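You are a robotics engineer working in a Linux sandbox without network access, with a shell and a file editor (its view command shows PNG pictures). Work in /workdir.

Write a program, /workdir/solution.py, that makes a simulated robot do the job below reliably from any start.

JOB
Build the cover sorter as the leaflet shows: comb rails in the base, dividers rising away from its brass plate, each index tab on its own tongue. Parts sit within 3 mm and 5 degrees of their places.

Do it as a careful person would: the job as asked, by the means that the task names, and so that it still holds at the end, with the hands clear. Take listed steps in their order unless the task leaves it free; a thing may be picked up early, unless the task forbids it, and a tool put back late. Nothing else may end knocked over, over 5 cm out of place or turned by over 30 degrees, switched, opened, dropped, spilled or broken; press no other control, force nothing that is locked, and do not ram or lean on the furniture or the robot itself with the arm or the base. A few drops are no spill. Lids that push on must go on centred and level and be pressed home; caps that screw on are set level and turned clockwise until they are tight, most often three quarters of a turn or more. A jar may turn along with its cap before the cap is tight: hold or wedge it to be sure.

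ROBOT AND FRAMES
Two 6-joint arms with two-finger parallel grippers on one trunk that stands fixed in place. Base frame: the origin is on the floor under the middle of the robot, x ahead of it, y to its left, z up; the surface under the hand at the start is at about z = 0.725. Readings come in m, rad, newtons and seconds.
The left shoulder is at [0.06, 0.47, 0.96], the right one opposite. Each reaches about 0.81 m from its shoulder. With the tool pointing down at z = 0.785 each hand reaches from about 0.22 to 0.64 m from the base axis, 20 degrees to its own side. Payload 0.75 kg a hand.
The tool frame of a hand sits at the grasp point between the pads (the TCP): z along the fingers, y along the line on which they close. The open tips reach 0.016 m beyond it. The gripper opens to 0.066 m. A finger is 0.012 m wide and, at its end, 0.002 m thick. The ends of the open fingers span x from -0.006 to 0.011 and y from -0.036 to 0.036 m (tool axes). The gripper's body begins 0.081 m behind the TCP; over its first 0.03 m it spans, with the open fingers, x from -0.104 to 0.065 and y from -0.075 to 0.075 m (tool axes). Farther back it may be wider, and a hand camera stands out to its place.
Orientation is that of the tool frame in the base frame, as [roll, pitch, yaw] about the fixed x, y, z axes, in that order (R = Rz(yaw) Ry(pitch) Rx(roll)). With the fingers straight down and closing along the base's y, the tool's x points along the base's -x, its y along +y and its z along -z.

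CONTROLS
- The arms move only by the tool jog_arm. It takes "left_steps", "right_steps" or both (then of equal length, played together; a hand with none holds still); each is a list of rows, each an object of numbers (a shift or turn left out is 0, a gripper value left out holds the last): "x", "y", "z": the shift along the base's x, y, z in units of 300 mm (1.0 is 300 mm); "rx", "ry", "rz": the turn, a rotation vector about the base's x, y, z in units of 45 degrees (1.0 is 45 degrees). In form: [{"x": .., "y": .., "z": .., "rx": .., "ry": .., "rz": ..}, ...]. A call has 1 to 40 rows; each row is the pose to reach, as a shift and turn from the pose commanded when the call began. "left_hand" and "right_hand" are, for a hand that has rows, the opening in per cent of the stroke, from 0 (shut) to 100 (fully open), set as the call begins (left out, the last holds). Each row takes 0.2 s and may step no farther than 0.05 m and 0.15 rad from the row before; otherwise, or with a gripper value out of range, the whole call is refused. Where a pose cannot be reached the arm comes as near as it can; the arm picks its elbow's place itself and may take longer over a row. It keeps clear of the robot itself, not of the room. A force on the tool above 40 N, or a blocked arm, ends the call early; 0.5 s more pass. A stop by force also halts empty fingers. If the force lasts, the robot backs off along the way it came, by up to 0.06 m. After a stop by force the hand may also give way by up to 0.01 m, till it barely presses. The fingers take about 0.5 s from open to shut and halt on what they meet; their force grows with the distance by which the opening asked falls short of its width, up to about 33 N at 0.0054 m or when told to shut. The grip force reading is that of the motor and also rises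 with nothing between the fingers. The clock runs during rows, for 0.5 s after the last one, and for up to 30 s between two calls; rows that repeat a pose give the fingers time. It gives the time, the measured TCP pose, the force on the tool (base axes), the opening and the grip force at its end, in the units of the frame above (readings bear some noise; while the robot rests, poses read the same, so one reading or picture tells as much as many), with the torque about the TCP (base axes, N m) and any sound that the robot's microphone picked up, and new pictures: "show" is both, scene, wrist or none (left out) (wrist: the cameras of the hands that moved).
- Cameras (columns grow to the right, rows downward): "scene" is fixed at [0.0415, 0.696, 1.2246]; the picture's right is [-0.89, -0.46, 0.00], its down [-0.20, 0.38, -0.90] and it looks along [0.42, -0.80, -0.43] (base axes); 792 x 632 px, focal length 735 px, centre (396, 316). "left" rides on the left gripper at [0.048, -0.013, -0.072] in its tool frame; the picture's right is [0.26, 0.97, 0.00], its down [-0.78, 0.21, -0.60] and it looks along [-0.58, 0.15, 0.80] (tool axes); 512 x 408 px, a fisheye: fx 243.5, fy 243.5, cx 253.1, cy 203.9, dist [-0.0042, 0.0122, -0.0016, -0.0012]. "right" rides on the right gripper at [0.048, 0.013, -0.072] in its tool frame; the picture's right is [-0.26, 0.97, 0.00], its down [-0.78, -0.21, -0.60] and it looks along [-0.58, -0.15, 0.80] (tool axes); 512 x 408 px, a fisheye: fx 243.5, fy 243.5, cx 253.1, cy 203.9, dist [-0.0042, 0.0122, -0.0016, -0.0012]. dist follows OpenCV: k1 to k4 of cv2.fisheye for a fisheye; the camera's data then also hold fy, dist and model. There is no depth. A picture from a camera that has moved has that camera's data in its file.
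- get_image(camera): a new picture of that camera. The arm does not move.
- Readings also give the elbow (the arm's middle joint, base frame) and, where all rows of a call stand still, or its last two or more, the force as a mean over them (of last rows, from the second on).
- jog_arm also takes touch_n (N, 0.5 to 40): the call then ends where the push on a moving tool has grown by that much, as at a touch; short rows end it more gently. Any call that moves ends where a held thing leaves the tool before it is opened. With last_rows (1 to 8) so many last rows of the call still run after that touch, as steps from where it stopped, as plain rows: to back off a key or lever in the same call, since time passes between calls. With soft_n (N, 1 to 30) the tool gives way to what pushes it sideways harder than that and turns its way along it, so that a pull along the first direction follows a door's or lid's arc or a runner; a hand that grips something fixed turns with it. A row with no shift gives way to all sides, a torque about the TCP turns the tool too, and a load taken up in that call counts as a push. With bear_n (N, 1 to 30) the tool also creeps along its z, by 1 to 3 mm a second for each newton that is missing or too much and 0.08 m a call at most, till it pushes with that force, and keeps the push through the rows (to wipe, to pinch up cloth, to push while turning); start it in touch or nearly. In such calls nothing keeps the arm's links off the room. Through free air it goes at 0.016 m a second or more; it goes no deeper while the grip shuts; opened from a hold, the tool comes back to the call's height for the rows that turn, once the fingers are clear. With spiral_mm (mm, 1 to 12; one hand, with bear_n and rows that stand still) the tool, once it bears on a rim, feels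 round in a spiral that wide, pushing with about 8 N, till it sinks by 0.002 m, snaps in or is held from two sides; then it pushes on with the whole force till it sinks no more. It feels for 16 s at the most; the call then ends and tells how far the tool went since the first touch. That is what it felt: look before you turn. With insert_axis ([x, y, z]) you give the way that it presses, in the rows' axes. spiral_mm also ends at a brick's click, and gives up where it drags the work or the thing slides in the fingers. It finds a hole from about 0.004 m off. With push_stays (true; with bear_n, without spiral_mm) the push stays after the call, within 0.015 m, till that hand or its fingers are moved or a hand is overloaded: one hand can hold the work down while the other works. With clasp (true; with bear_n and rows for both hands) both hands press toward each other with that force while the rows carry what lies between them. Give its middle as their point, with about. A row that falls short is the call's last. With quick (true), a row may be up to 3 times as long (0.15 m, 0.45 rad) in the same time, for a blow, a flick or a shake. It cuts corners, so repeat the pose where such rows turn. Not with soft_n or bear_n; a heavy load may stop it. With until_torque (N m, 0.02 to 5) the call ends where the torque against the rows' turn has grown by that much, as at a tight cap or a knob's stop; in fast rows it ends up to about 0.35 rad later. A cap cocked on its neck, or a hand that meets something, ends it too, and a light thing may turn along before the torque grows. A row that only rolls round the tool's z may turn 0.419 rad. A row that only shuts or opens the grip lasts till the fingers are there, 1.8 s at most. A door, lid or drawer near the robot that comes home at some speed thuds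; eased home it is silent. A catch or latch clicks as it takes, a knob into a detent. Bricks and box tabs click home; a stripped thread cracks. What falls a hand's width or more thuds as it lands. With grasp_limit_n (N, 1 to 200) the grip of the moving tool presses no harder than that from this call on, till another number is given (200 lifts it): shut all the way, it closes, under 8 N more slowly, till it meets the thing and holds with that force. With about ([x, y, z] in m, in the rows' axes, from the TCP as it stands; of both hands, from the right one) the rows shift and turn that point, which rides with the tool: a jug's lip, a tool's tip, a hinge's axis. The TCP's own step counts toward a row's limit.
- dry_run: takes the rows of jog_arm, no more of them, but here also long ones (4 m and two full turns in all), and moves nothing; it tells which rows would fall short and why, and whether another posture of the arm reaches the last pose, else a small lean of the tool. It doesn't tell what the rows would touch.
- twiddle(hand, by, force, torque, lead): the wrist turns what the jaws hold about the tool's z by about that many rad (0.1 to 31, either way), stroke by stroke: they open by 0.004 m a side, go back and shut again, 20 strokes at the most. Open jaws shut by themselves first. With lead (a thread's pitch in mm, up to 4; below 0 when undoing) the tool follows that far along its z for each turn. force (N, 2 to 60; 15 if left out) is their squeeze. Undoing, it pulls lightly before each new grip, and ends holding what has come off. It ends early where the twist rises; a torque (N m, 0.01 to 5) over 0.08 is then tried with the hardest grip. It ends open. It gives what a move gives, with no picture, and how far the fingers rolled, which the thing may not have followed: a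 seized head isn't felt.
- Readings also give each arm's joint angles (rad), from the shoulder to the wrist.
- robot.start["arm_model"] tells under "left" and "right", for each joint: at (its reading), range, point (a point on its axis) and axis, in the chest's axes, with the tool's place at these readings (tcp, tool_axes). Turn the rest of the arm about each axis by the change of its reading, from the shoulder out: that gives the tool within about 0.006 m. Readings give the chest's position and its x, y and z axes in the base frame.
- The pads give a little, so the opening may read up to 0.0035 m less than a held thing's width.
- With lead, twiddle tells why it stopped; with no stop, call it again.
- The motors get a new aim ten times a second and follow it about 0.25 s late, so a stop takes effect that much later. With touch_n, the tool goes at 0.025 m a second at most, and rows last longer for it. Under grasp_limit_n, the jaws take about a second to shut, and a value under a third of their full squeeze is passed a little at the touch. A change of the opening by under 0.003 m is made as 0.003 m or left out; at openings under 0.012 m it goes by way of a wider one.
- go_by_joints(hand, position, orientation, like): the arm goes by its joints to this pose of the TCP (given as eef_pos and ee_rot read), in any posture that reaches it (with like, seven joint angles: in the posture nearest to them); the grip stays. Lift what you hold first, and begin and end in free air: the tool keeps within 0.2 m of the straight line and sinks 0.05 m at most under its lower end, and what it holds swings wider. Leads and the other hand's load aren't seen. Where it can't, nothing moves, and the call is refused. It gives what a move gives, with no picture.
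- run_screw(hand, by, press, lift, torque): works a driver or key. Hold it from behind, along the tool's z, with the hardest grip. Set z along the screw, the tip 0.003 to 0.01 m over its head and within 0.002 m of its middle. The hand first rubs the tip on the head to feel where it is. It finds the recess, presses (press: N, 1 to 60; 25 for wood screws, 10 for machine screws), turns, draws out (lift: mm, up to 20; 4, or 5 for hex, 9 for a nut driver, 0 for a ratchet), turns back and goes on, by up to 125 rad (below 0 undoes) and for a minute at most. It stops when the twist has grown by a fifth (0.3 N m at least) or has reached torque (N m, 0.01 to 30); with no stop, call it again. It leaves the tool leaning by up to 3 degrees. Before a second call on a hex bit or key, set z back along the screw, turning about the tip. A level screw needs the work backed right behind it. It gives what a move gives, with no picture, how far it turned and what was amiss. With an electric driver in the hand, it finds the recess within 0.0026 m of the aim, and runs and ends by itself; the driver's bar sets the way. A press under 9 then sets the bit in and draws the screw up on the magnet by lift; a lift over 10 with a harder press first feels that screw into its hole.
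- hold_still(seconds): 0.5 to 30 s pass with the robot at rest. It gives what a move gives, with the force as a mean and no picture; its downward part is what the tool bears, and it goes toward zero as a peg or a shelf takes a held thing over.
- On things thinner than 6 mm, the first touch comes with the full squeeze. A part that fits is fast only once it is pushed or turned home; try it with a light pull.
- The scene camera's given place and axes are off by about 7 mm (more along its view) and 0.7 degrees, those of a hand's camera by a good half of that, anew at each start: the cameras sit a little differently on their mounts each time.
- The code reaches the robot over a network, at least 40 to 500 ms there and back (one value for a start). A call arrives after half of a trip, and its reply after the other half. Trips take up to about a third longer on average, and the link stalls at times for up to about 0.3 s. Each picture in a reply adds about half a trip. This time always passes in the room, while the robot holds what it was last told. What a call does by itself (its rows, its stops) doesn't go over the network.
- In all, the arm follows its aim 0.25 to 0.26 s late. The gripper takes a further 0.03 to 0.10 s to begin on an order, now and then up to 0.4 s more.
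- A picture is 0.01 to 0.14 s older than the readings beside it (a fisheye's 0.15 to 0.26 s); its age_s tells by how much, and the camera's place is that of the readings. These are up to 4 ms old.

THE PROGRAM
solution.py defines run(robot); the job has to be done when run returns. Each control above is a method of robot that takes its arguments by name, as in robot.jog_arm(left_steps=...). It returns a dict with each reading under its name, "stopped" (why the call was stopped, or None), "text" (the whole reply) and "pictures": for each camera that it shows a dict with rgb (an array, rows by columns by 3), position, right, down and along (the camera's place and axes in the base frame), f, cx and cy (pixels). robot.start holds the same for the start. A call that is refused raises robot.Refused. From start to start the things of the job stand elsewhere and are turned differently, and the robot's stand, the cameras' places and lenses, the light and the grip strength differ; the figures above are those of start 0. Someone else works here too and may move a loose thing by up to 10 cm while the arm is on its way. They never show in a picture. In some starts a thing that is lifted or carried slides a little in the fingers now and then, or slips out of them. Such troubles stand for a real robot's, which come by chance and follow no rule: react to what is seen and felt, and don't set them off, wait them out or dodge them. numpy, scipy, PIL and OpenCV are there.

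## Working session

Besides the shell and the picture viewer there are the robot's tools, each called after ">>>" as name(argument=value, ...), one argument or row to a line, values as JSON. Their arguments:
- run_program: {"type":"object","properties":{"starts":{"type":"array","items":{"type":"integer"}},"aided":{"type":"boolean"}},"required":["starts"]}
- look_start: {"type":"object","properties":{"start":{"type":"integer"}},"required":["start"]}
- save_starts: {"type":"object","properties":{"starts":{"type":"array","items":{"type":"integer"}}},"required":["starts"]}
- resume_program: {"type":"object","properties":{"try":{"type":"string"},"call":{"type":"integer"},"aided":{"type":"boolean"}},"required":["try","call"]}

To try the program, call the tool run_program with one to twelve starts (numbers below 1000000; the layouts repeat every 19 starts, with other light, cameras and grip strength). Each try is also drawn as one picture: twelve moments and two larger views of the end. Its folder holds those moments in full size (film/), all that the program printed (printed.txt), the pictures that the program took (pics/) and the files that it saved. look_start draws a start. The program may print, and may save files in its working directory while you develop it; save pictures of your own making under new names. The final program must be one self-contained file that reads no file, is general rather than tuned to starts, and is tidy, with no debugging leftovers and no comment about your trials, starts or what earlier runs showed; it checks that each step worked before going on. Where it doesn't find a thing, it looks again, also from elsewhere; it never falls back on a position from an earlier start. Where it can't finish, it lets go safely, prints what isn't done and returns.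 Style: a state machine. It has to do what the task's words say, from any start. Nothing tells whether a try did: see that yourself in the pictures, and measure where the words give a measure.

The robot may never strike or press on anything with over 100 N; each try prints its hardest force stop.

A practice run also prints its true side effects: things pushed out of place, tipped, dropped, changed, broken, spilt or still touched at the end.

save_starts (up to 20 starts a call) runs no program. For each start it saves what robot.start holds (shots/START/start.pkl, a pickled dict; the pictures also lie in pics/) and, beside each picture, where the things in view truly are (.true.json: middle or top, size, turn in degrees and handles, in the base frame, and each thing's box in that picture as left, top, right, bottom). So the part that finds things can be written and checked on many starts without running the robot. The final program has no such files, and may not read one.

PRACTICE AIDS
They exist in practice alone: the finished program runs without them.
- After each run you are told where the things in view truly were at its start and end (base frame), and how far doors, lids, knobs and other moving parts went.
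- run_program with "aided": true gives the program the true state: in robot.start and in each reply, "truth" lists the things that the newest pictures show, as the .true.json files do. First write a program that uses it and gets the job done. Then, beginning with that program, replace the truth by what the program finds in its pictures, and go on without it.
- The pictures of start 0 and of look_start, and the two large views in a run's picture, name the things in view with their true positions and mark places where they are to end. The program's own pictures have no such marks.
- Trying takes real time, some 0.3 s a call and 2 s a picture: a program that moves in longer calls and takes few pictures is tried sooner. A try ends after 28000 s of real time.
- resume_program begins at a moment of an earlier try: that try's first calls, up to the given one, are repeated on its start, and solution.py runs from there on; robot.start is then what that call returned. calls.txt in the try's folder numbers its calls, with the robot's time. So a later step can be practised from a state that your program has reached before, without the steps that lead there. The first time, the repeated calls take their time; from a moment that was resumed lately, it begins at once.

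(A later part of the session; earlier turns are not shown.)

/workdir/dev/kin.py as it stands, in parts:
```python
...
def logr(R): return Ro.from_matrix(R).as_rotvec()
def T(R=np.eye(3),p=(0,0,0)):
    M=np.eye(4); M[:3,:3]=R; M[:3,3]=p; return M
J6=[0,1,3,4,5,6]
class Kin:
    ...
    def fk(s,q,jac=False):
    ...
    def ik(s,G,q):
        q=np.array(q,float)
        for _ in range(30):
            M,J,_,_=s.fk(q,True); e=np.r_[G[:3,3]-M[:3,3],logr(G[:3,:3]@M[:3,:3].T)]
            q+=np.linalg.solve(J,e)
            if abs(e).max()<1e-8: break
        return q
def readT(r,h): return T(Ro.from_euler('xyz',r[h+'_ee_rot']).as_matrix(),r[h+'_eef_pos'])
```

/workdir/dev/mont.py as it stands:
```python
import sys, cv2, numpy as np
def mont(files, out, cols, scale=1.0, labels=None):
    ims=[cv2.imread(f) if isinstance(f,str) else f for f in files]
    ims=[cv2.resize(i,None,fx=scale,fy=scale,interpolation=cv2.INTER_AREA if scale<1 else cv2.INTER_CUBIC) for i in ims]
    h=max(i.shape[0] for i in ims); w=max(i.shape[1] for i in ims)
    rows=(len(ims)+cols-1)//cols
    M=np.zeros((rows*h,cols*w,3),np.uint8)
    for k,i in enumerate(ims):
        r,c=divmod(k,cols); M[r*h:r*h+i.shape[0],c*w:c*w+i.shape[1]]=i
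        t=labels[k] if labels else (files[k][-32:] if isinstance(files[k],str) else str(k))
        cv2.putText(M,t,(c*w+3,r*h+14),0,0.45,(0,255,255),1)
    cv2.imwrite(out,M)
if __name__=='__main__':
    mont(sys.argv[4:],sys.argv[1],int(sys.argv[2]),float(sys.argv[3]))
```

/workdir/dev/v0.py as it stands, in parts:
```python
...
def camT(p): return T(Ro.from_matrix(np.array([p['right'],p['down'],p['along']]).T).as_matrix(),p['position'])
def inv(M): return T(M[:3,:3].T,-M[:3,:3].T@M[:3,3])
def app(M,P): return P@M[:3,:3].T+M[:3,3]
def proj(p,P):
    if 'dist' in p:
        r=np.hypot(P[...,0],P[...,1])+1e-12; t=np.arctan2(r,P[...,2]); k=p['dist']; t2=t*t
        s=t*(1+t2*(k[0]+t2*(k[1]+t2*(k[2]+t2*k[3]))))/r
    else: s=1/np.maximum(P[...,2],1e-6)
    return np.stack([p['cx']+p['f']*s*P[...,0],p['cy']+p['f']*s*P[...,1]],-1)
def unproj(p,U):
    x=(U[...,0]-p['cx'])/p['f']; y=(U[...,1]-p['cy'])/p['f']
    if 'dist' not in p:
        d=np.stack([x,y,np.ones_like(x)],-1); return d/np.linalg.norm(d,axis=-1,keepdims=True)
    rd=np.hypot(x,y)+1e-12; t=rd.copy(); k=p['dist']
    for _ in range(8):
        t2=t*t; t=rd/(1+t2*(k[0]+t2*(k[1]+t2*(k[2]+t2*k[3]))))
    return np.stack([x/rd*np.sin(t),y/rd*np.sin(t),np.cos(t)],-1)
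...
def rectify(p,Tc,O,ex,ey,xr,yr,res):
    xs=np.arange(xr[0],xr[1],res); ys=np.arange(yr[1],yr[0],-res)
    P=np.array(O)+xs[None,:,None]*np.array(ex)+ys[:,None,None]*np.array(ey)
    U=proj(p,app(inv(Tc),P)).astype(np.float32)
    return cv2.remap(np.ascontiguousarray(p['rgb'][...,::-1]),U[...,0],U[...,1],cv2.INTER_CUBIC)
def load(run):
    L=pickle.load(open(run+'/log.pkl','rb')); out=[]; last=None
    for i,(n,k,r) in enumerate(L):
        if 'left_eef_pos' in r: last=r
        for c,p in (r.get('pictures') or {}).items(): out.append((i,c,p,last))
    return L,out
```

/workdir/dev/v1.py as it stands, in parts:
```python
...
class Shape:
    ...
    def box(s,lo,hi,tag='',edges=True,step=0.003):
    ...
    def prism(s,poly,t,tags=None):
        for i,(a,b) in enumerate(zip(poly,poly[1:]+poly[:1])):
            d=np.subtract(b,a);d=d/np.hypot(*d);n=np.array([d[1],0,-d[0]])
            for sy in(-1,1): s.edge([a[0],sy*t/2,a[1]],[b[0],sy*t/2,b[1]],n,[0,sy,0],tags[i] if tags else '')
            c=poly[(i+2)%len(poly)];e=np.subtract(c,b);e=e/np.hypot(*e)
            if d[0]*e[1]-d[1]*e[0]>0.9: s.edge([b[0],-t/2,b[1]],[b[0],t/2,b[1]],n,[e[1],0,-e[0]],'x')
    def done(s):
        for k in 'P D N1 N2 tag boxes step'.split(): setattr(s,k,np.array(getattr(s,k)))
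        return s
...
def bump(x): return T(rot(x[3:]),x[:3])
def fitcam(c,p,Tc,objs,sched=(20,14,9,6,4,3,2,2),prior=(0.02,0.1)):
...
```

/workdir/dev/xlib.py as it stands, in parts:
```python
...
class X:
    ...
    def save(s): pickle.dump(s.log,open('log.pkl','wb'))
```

View /workdir/dev/m1.png

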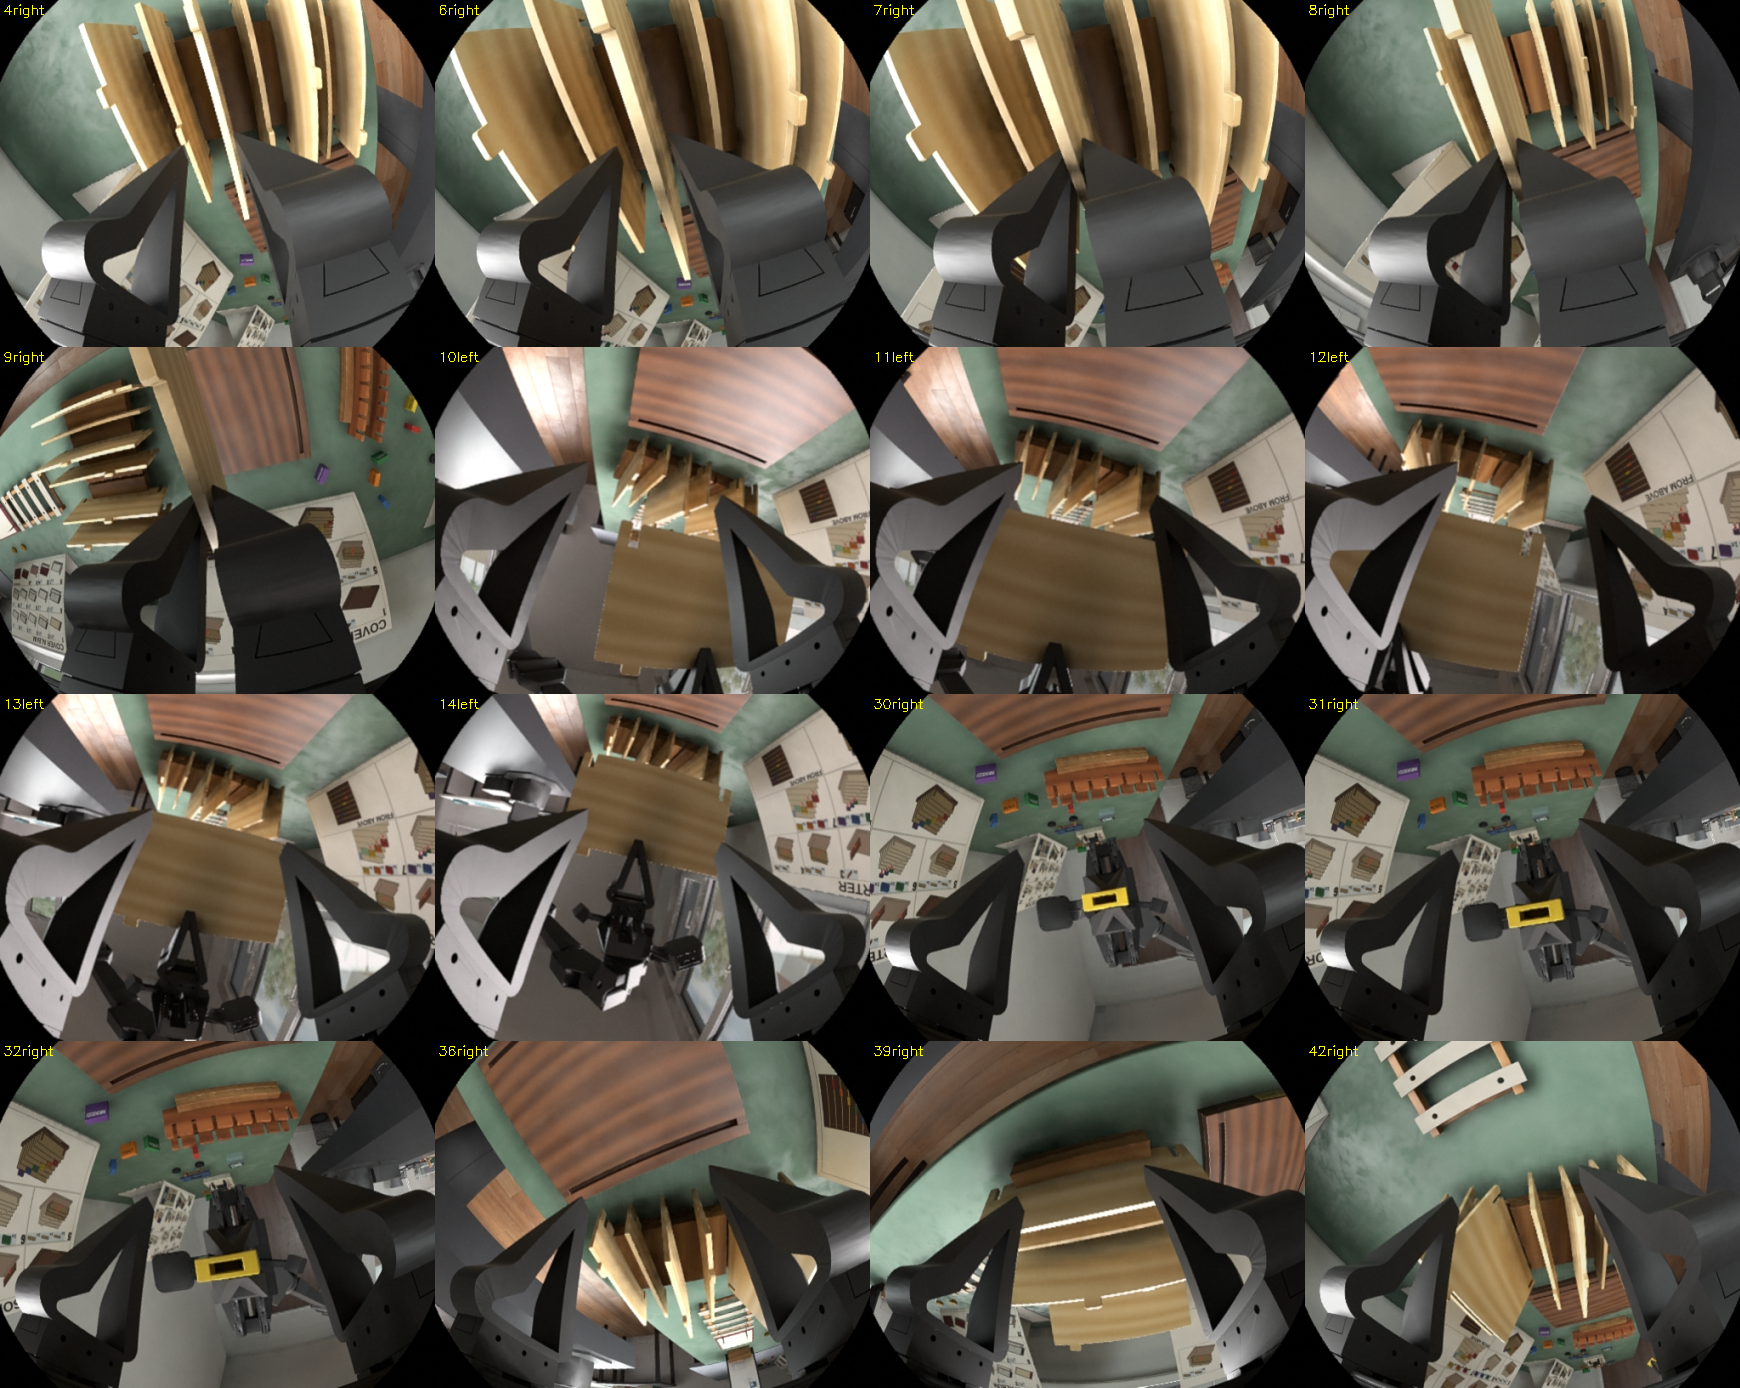

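```bash
cd /workdir; cat > dev/a7.py <<'E'
from v1 import *
from mont import mont
L,P=load('runs/006_start0'); D={(i,c):(p,r) for i,c,p,r in P}
OFF={'left':np.array([-0.0093,-0.0041,-0.0062,0.0202,0.0186,0.1054]),'right':np.array([0.0083,-0.009,0.008,-0.001,0.004,0.058])}
def tool(L,r,h):
    K=Kin(L[0][2],h); return K.fk(K.ik(readT(r,h),np.array(r[h+'_joint angles'])[J6])+OFF[h])
def cam(L,p,r,h): return tool(L,r,h)@inv(readT(r,h))@camT(p)
def plate(l,t,h,step=.003): s=Shape(); s.box([-l/2,-t/2,0],[l/2,t/2,h],step=step); return s.done()
def multi(c,p,Tc,objs,sched,a=.04):
    best=None
    for dx in(-a,0,a):
        for dy in (-a,0,a):
            T1,q=fitcam(c,p,Tc@bump(np.array([0,0,0,dx,dy,0])),objs,sched)
            if best is None or q[0]*q[1]>best[1][0]*best[1][1]: best=T1,q
    print(np.round(best[1],2)); return best[0]
flip=np.diag([-1.,1,-1,1])
R=[]
for i in(10,12):
    p,r=D[i,'left']; M=tool(L,r,'right')@flip@T(p=[0,0,-.113]); o=[(plate(.204,.005,.122),M)]
    Tc=multi('left',p,cam(L,p,r,'left'),o,(12,9,6,4,3,2,2))
    R.append(rectify(p,Tc,app(M,np.array([0,.0025,0])),M[:3,0],M[:3,2],(-.11,-.03) if i==10 else (.03,.11),(-.01,.14),0.0002))
p,r=D[32,'right']; M=tool(L,r,'left')@flip@T(p=[0,0,-.023]); o=[(plate(.032,.012,.026,.001),M)]
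Tc=multi('right',p,cam(L,p,r,'right'),o,(9,6,4,3,2,2),.05)
R.append(rectify(p,Tc,M[:3,3],M[:3,1],M[:3,0],(-.01,.01),(-.01875,.01875),0.00005))
L,P=load('runs/005_start0'); D={(i,c):(p,r) for i,c,p,r in P}
def comb(w=.0062,d=.02,pitch=.028):
    pl=[(-.098,0),(.098,0),(.098,.048)]
    for k in range(3,-4,-1): x=k*pitch; pl+=[(x+w/2,.048),(x+w/2,.048-d),(x-w/2,.048-d),(x-w/2,.048)]
    pl+=[(-.098,.048)]; s=Shape(); s.prism(pl,.006); s.box([-.098,-.003,0],[.098,.003,.048-d],edges=False); return s.done()
p,r=D[23,'right']; M=tool(L,r,'left')@flip@T(p=[-.014,0,-.036]); o=[(comb(),M)]
Tc=multi('right',p,cam(L,p,r,'right'),o,(9,6,4,3,2,2),.04)
a=rectify(p,Tc,app(M,np.array([0,-.003,0])),M[:3,0],M[:3,2],(-.105,.015),(-.005,.055),0.00016)
R.append(np.rot90(a).copy()[:, :])
cv2.imwrite('dev/m1.png',np.concatenate([r[:750] for r in R],1))
E
python3 dev/a7.py
```

```text
[  0.86 135.61   0.44]
[ 0.93 96.14  0.33]
[  0.94 109.21   0.35]
[  0.66 184.72   0.63]
```

View /workdir/dev/m1.png

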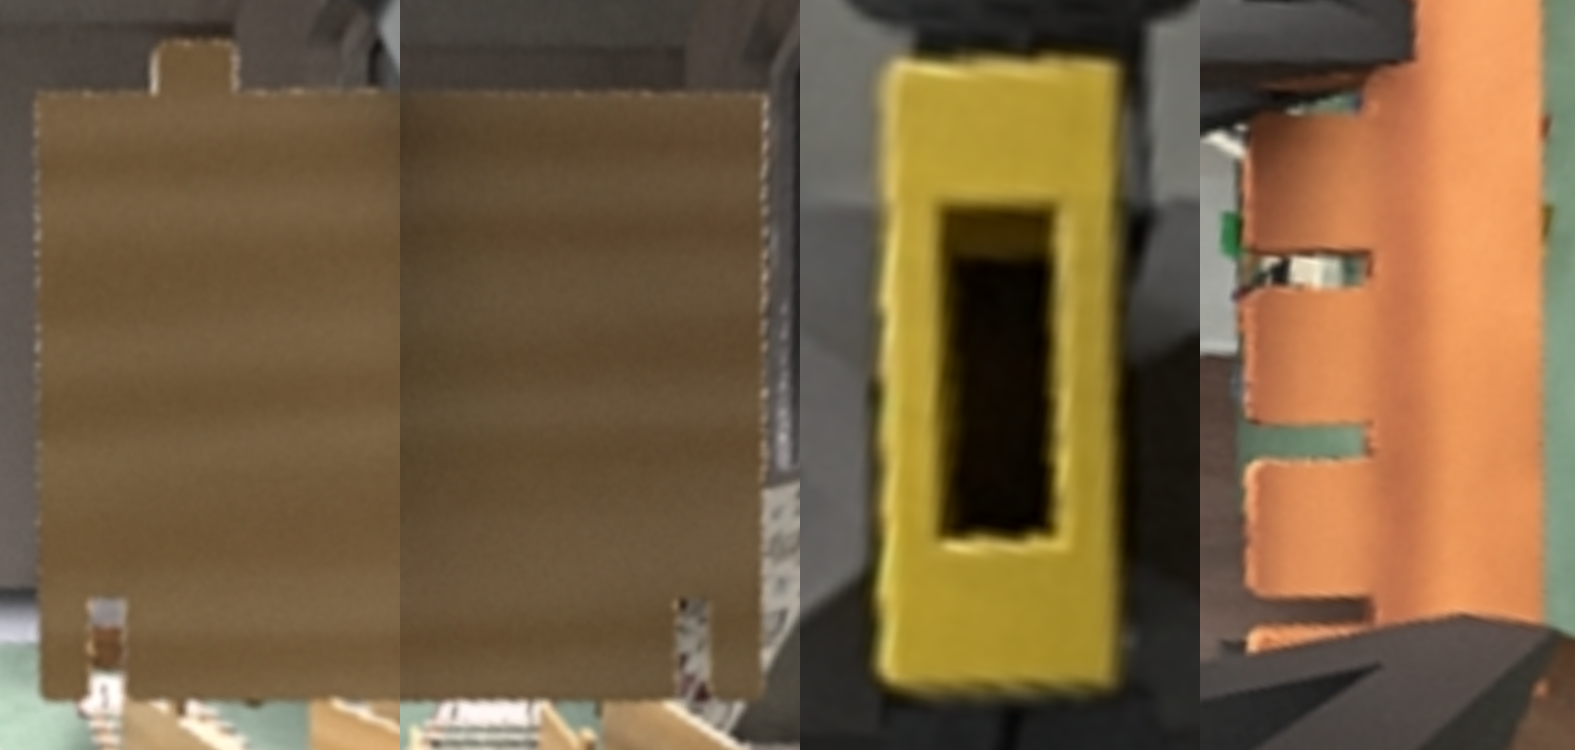

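```bash
cd /workdir
python3 - <<'E'
import sys; sys.path.insert(0,'dev')
from v1 import *
from mont import mont
L,P=load('runs/005_start0'); D={(i,c):p for i,c,p,r in P}
R=[]
for k in((2,'left'),(4,'left')):
    im=D[k]['rgb'][100:,:,::-1].astype(np.float32); im=(255*(im/255)**0.55).astype(np.uint8)
    im=cv2.resize(im,None,fx=2.5,fy=2.5,interpolation=cv2.INTER_CUBIC)
    for u in range(0,512,50): cv2.line(im,(int(u*2.5),0),(int(u*2.5),800),(0,200,255),1); cv2.putText(im,str(u),(int(u*2.5)+2,28),0,.45,(0,0,255),1)
    for v in range(100,408,50): cv2.line(im,(0,int((v-100)*2.5)),(1300,int((v-100)*2.5)),(0,200,255),1); cv2.putText(im,str(v),(2,int((v-100)*2.5)-2),0,.45,(0,0,255),1)
    R.append(im)
mont(R,'dev/m1.png',1,1); print([L[i][2]['left_grip_width'] for i in range(2,7)])
E
```

```text
[0.0659, 0.05, 0.0329, 0.0159, 0.0]
```

View /workdir/dev/m1.png

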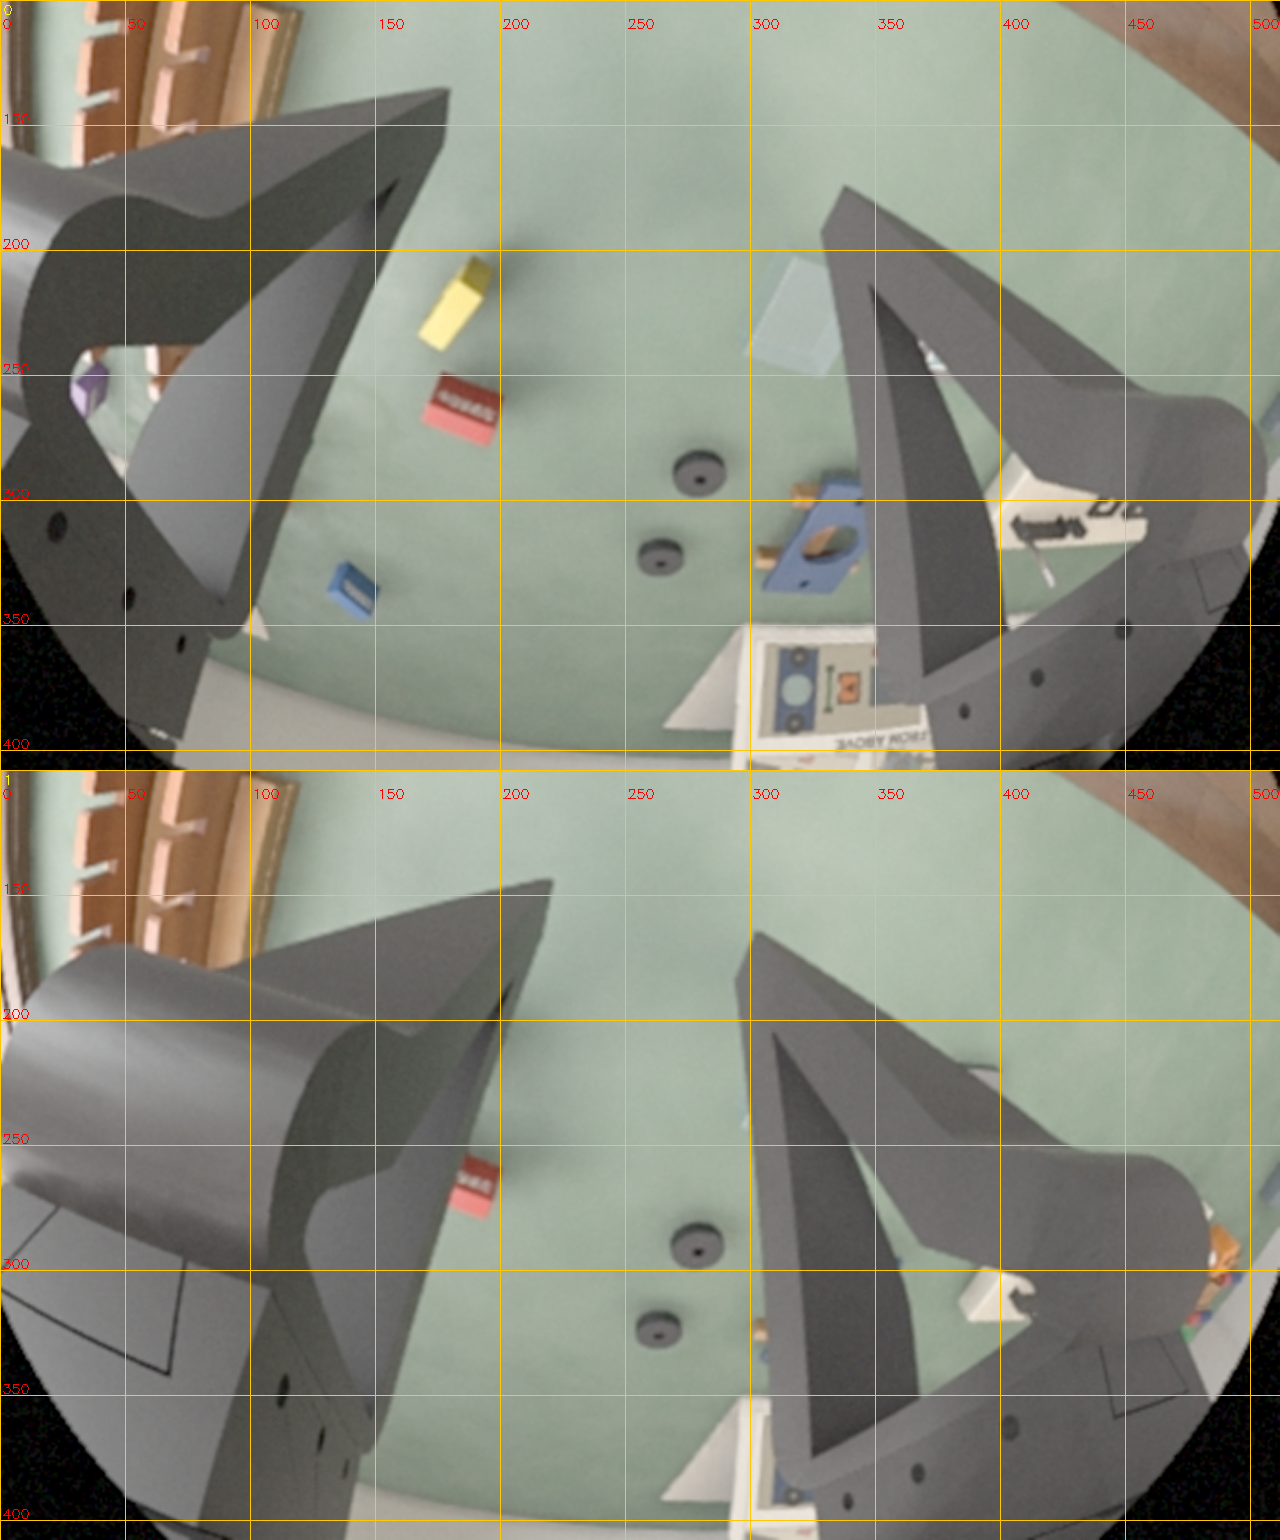

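```bash
cd /workdir; cat > dev/a8.py <<'E'
from v1 import *
from scipy.optimize import least_squares
L,P=load('runs/005_start0'); D={(i,c):(p,r) for i,c,p,r in P}
for c in('left','right'):
    Ms=[inv(readT(r,c))@camT(p) for i,cc,p,r in P if cc==c]
    M=T(Ro.from_matrix([m[:3,:3] for m in Ms]).mean().as_matrix(),np.mean([m[:3,3] for m in Ms],0)); print(c,M[:3,3].round(5),logr(M[:3,:3]).round(4))
    if c=='left': ML=M
p=D[2,'left'][0]
obs={(-1,.0659):[(179.5,135.5),(177,158),(87,187),(95,353),(23,311),(52,339),(72,357)],
(1,.0659):[(338,174.5),(328.5,193),(425,255),(356,381),(449,352),(415,371),(386,385)],
(-1,.0329):[(221,143.5),(218,166),(165,206),(148,372),(113,349),(128,368),(138,380)],
(1,.0329):[(303,164.5),(294,183),(381,246),(315,386),(404,363),(367,381),(339,392)]}
def f(x):
    M=ML@bump(x[:6]); X=x[6:].reshape(-1,3); o=[x[:6]/np.repeat([.003,.006],3)]
    for (s,w),U in obs.items():
        Q=X.copy(); Q[:,1]=s*(w/2+X[:,1]); o.append((proj(p,app(inv(M),Q))-U).ravel()/np.repeat([.5,1,3,3,1,1,1],2))
    o.append([(X[0,1])/.0003,(X[0,2]-.016)/.0005,(X[0,0]+X[1,0])/.002]); return np.concatenate(o)
X0=np.array([[.006,0,.016],[-.006,0,.016],[.015,0,-.03],[-.02,0,-.06],[.01,0,-.07],[0,0,-.07],[-.01,0,-.07]])
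s=least_squares(f,np.r_[np.zeros(6),X0.ravel()]); print(s.x[:6],(ML@bump(s.x[:6]))[:3,3]); print(s.x[6:].reshape(-1,3)*1e3, np.abs(s.fun).max())
M=ML@bump(s.x[:6])
# silhouette points on outer side: intersect with guessed planes
def hit(u,ax,val):
    d=M[:3,:3]@unproj(p,np.array(u,float)); t=(val-M[ax,3])/d[ax]; return ((M[:3,3]+t*d)*1e3).round(1)
print('inner face outline of -y finger (y=-.033)',[hit(u,1,-.033-s.x[7+3*2]) for u in[(87,187),(50,178),(20,200),(8,240),(12,268),(74,395),(82,365),(95,353)]])
np.save('dev/ML0.npy',M)
for (a,wa,b,wb) in [((35,167),.0659,(88,180),.0329),((487,259),.0659,(455,254),.0329),((506,290),.0659,(484,292),.0329),((455,258),.0659,(428,252),.0329)]:
    sg=-1 if a[0]<250 else 1
    g=lambda X:np.concatenate([proj(p,app(inv(M),np.array([X[0],sg*(w/2+X[1]),X[2]])))-u for u,w in((a,wa),(b,wb))])
    r=least_squares(g,[.02,.01,-.04]); print(a,r.x*1e3,r.fun.round(1))
E
python3 dev/a8.py
```

```text
left [ 0.0488 -0.0132 -0.0726] [-0.5437 -0.4193  1.2648]
right [ 0.0478  0.0127 -0.0731] [-0.4476 -0.5831  1.7597]
[-0.0021  0.0029  0.0048 -0.0013 -0.0001 -0.0022] [ 0.0433 -0.014  -0.0705]
[[  5.3569   0.3022  15.9407]
 [ -4.1222  -0.1913  15.3669]
 [ 15.1003   6.3019 -37.4203]
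 [-28.7876   7.8415 -56.6464]
 [  8.4555   7.9986 -62.0285]
 [ -3.3563   7.8473 -61.9288]
 [-15.108    7.7199 -61.9358]] 1.602021573030121
inner face outline of -y finger (y=-.033) [array([ 15.1, -39.3, -37.4]), array([ 23. , -39.3, -46.8]), array([ 24. , -39.3, -53.5]), array([ 21. , -39.3, -57.9]), array([ 17.4, -39.3, -59.6]), array([-19.7, -39.3, -70.3]), array([-19.2, -39.3, -62.2]), array([-25.5, -39.3, -56.7])]
(35, 167) [ 13.7227  25.2853 -33.436 ] [-0.1  0.3  0.1 -0.3]
(487, 259) [ 25.4161  14.8767 -47.8761] [-0.1  0.4  0.1 -0.3]
(506, 290) [ 21.2224  28.7968 -54.2961] [ 0.   0.2 -0.  -0.2]
(455, 258) [ 11.801   31.1679 -32.4781] [ 0.1 -0.8 -0.1  0.7]
```

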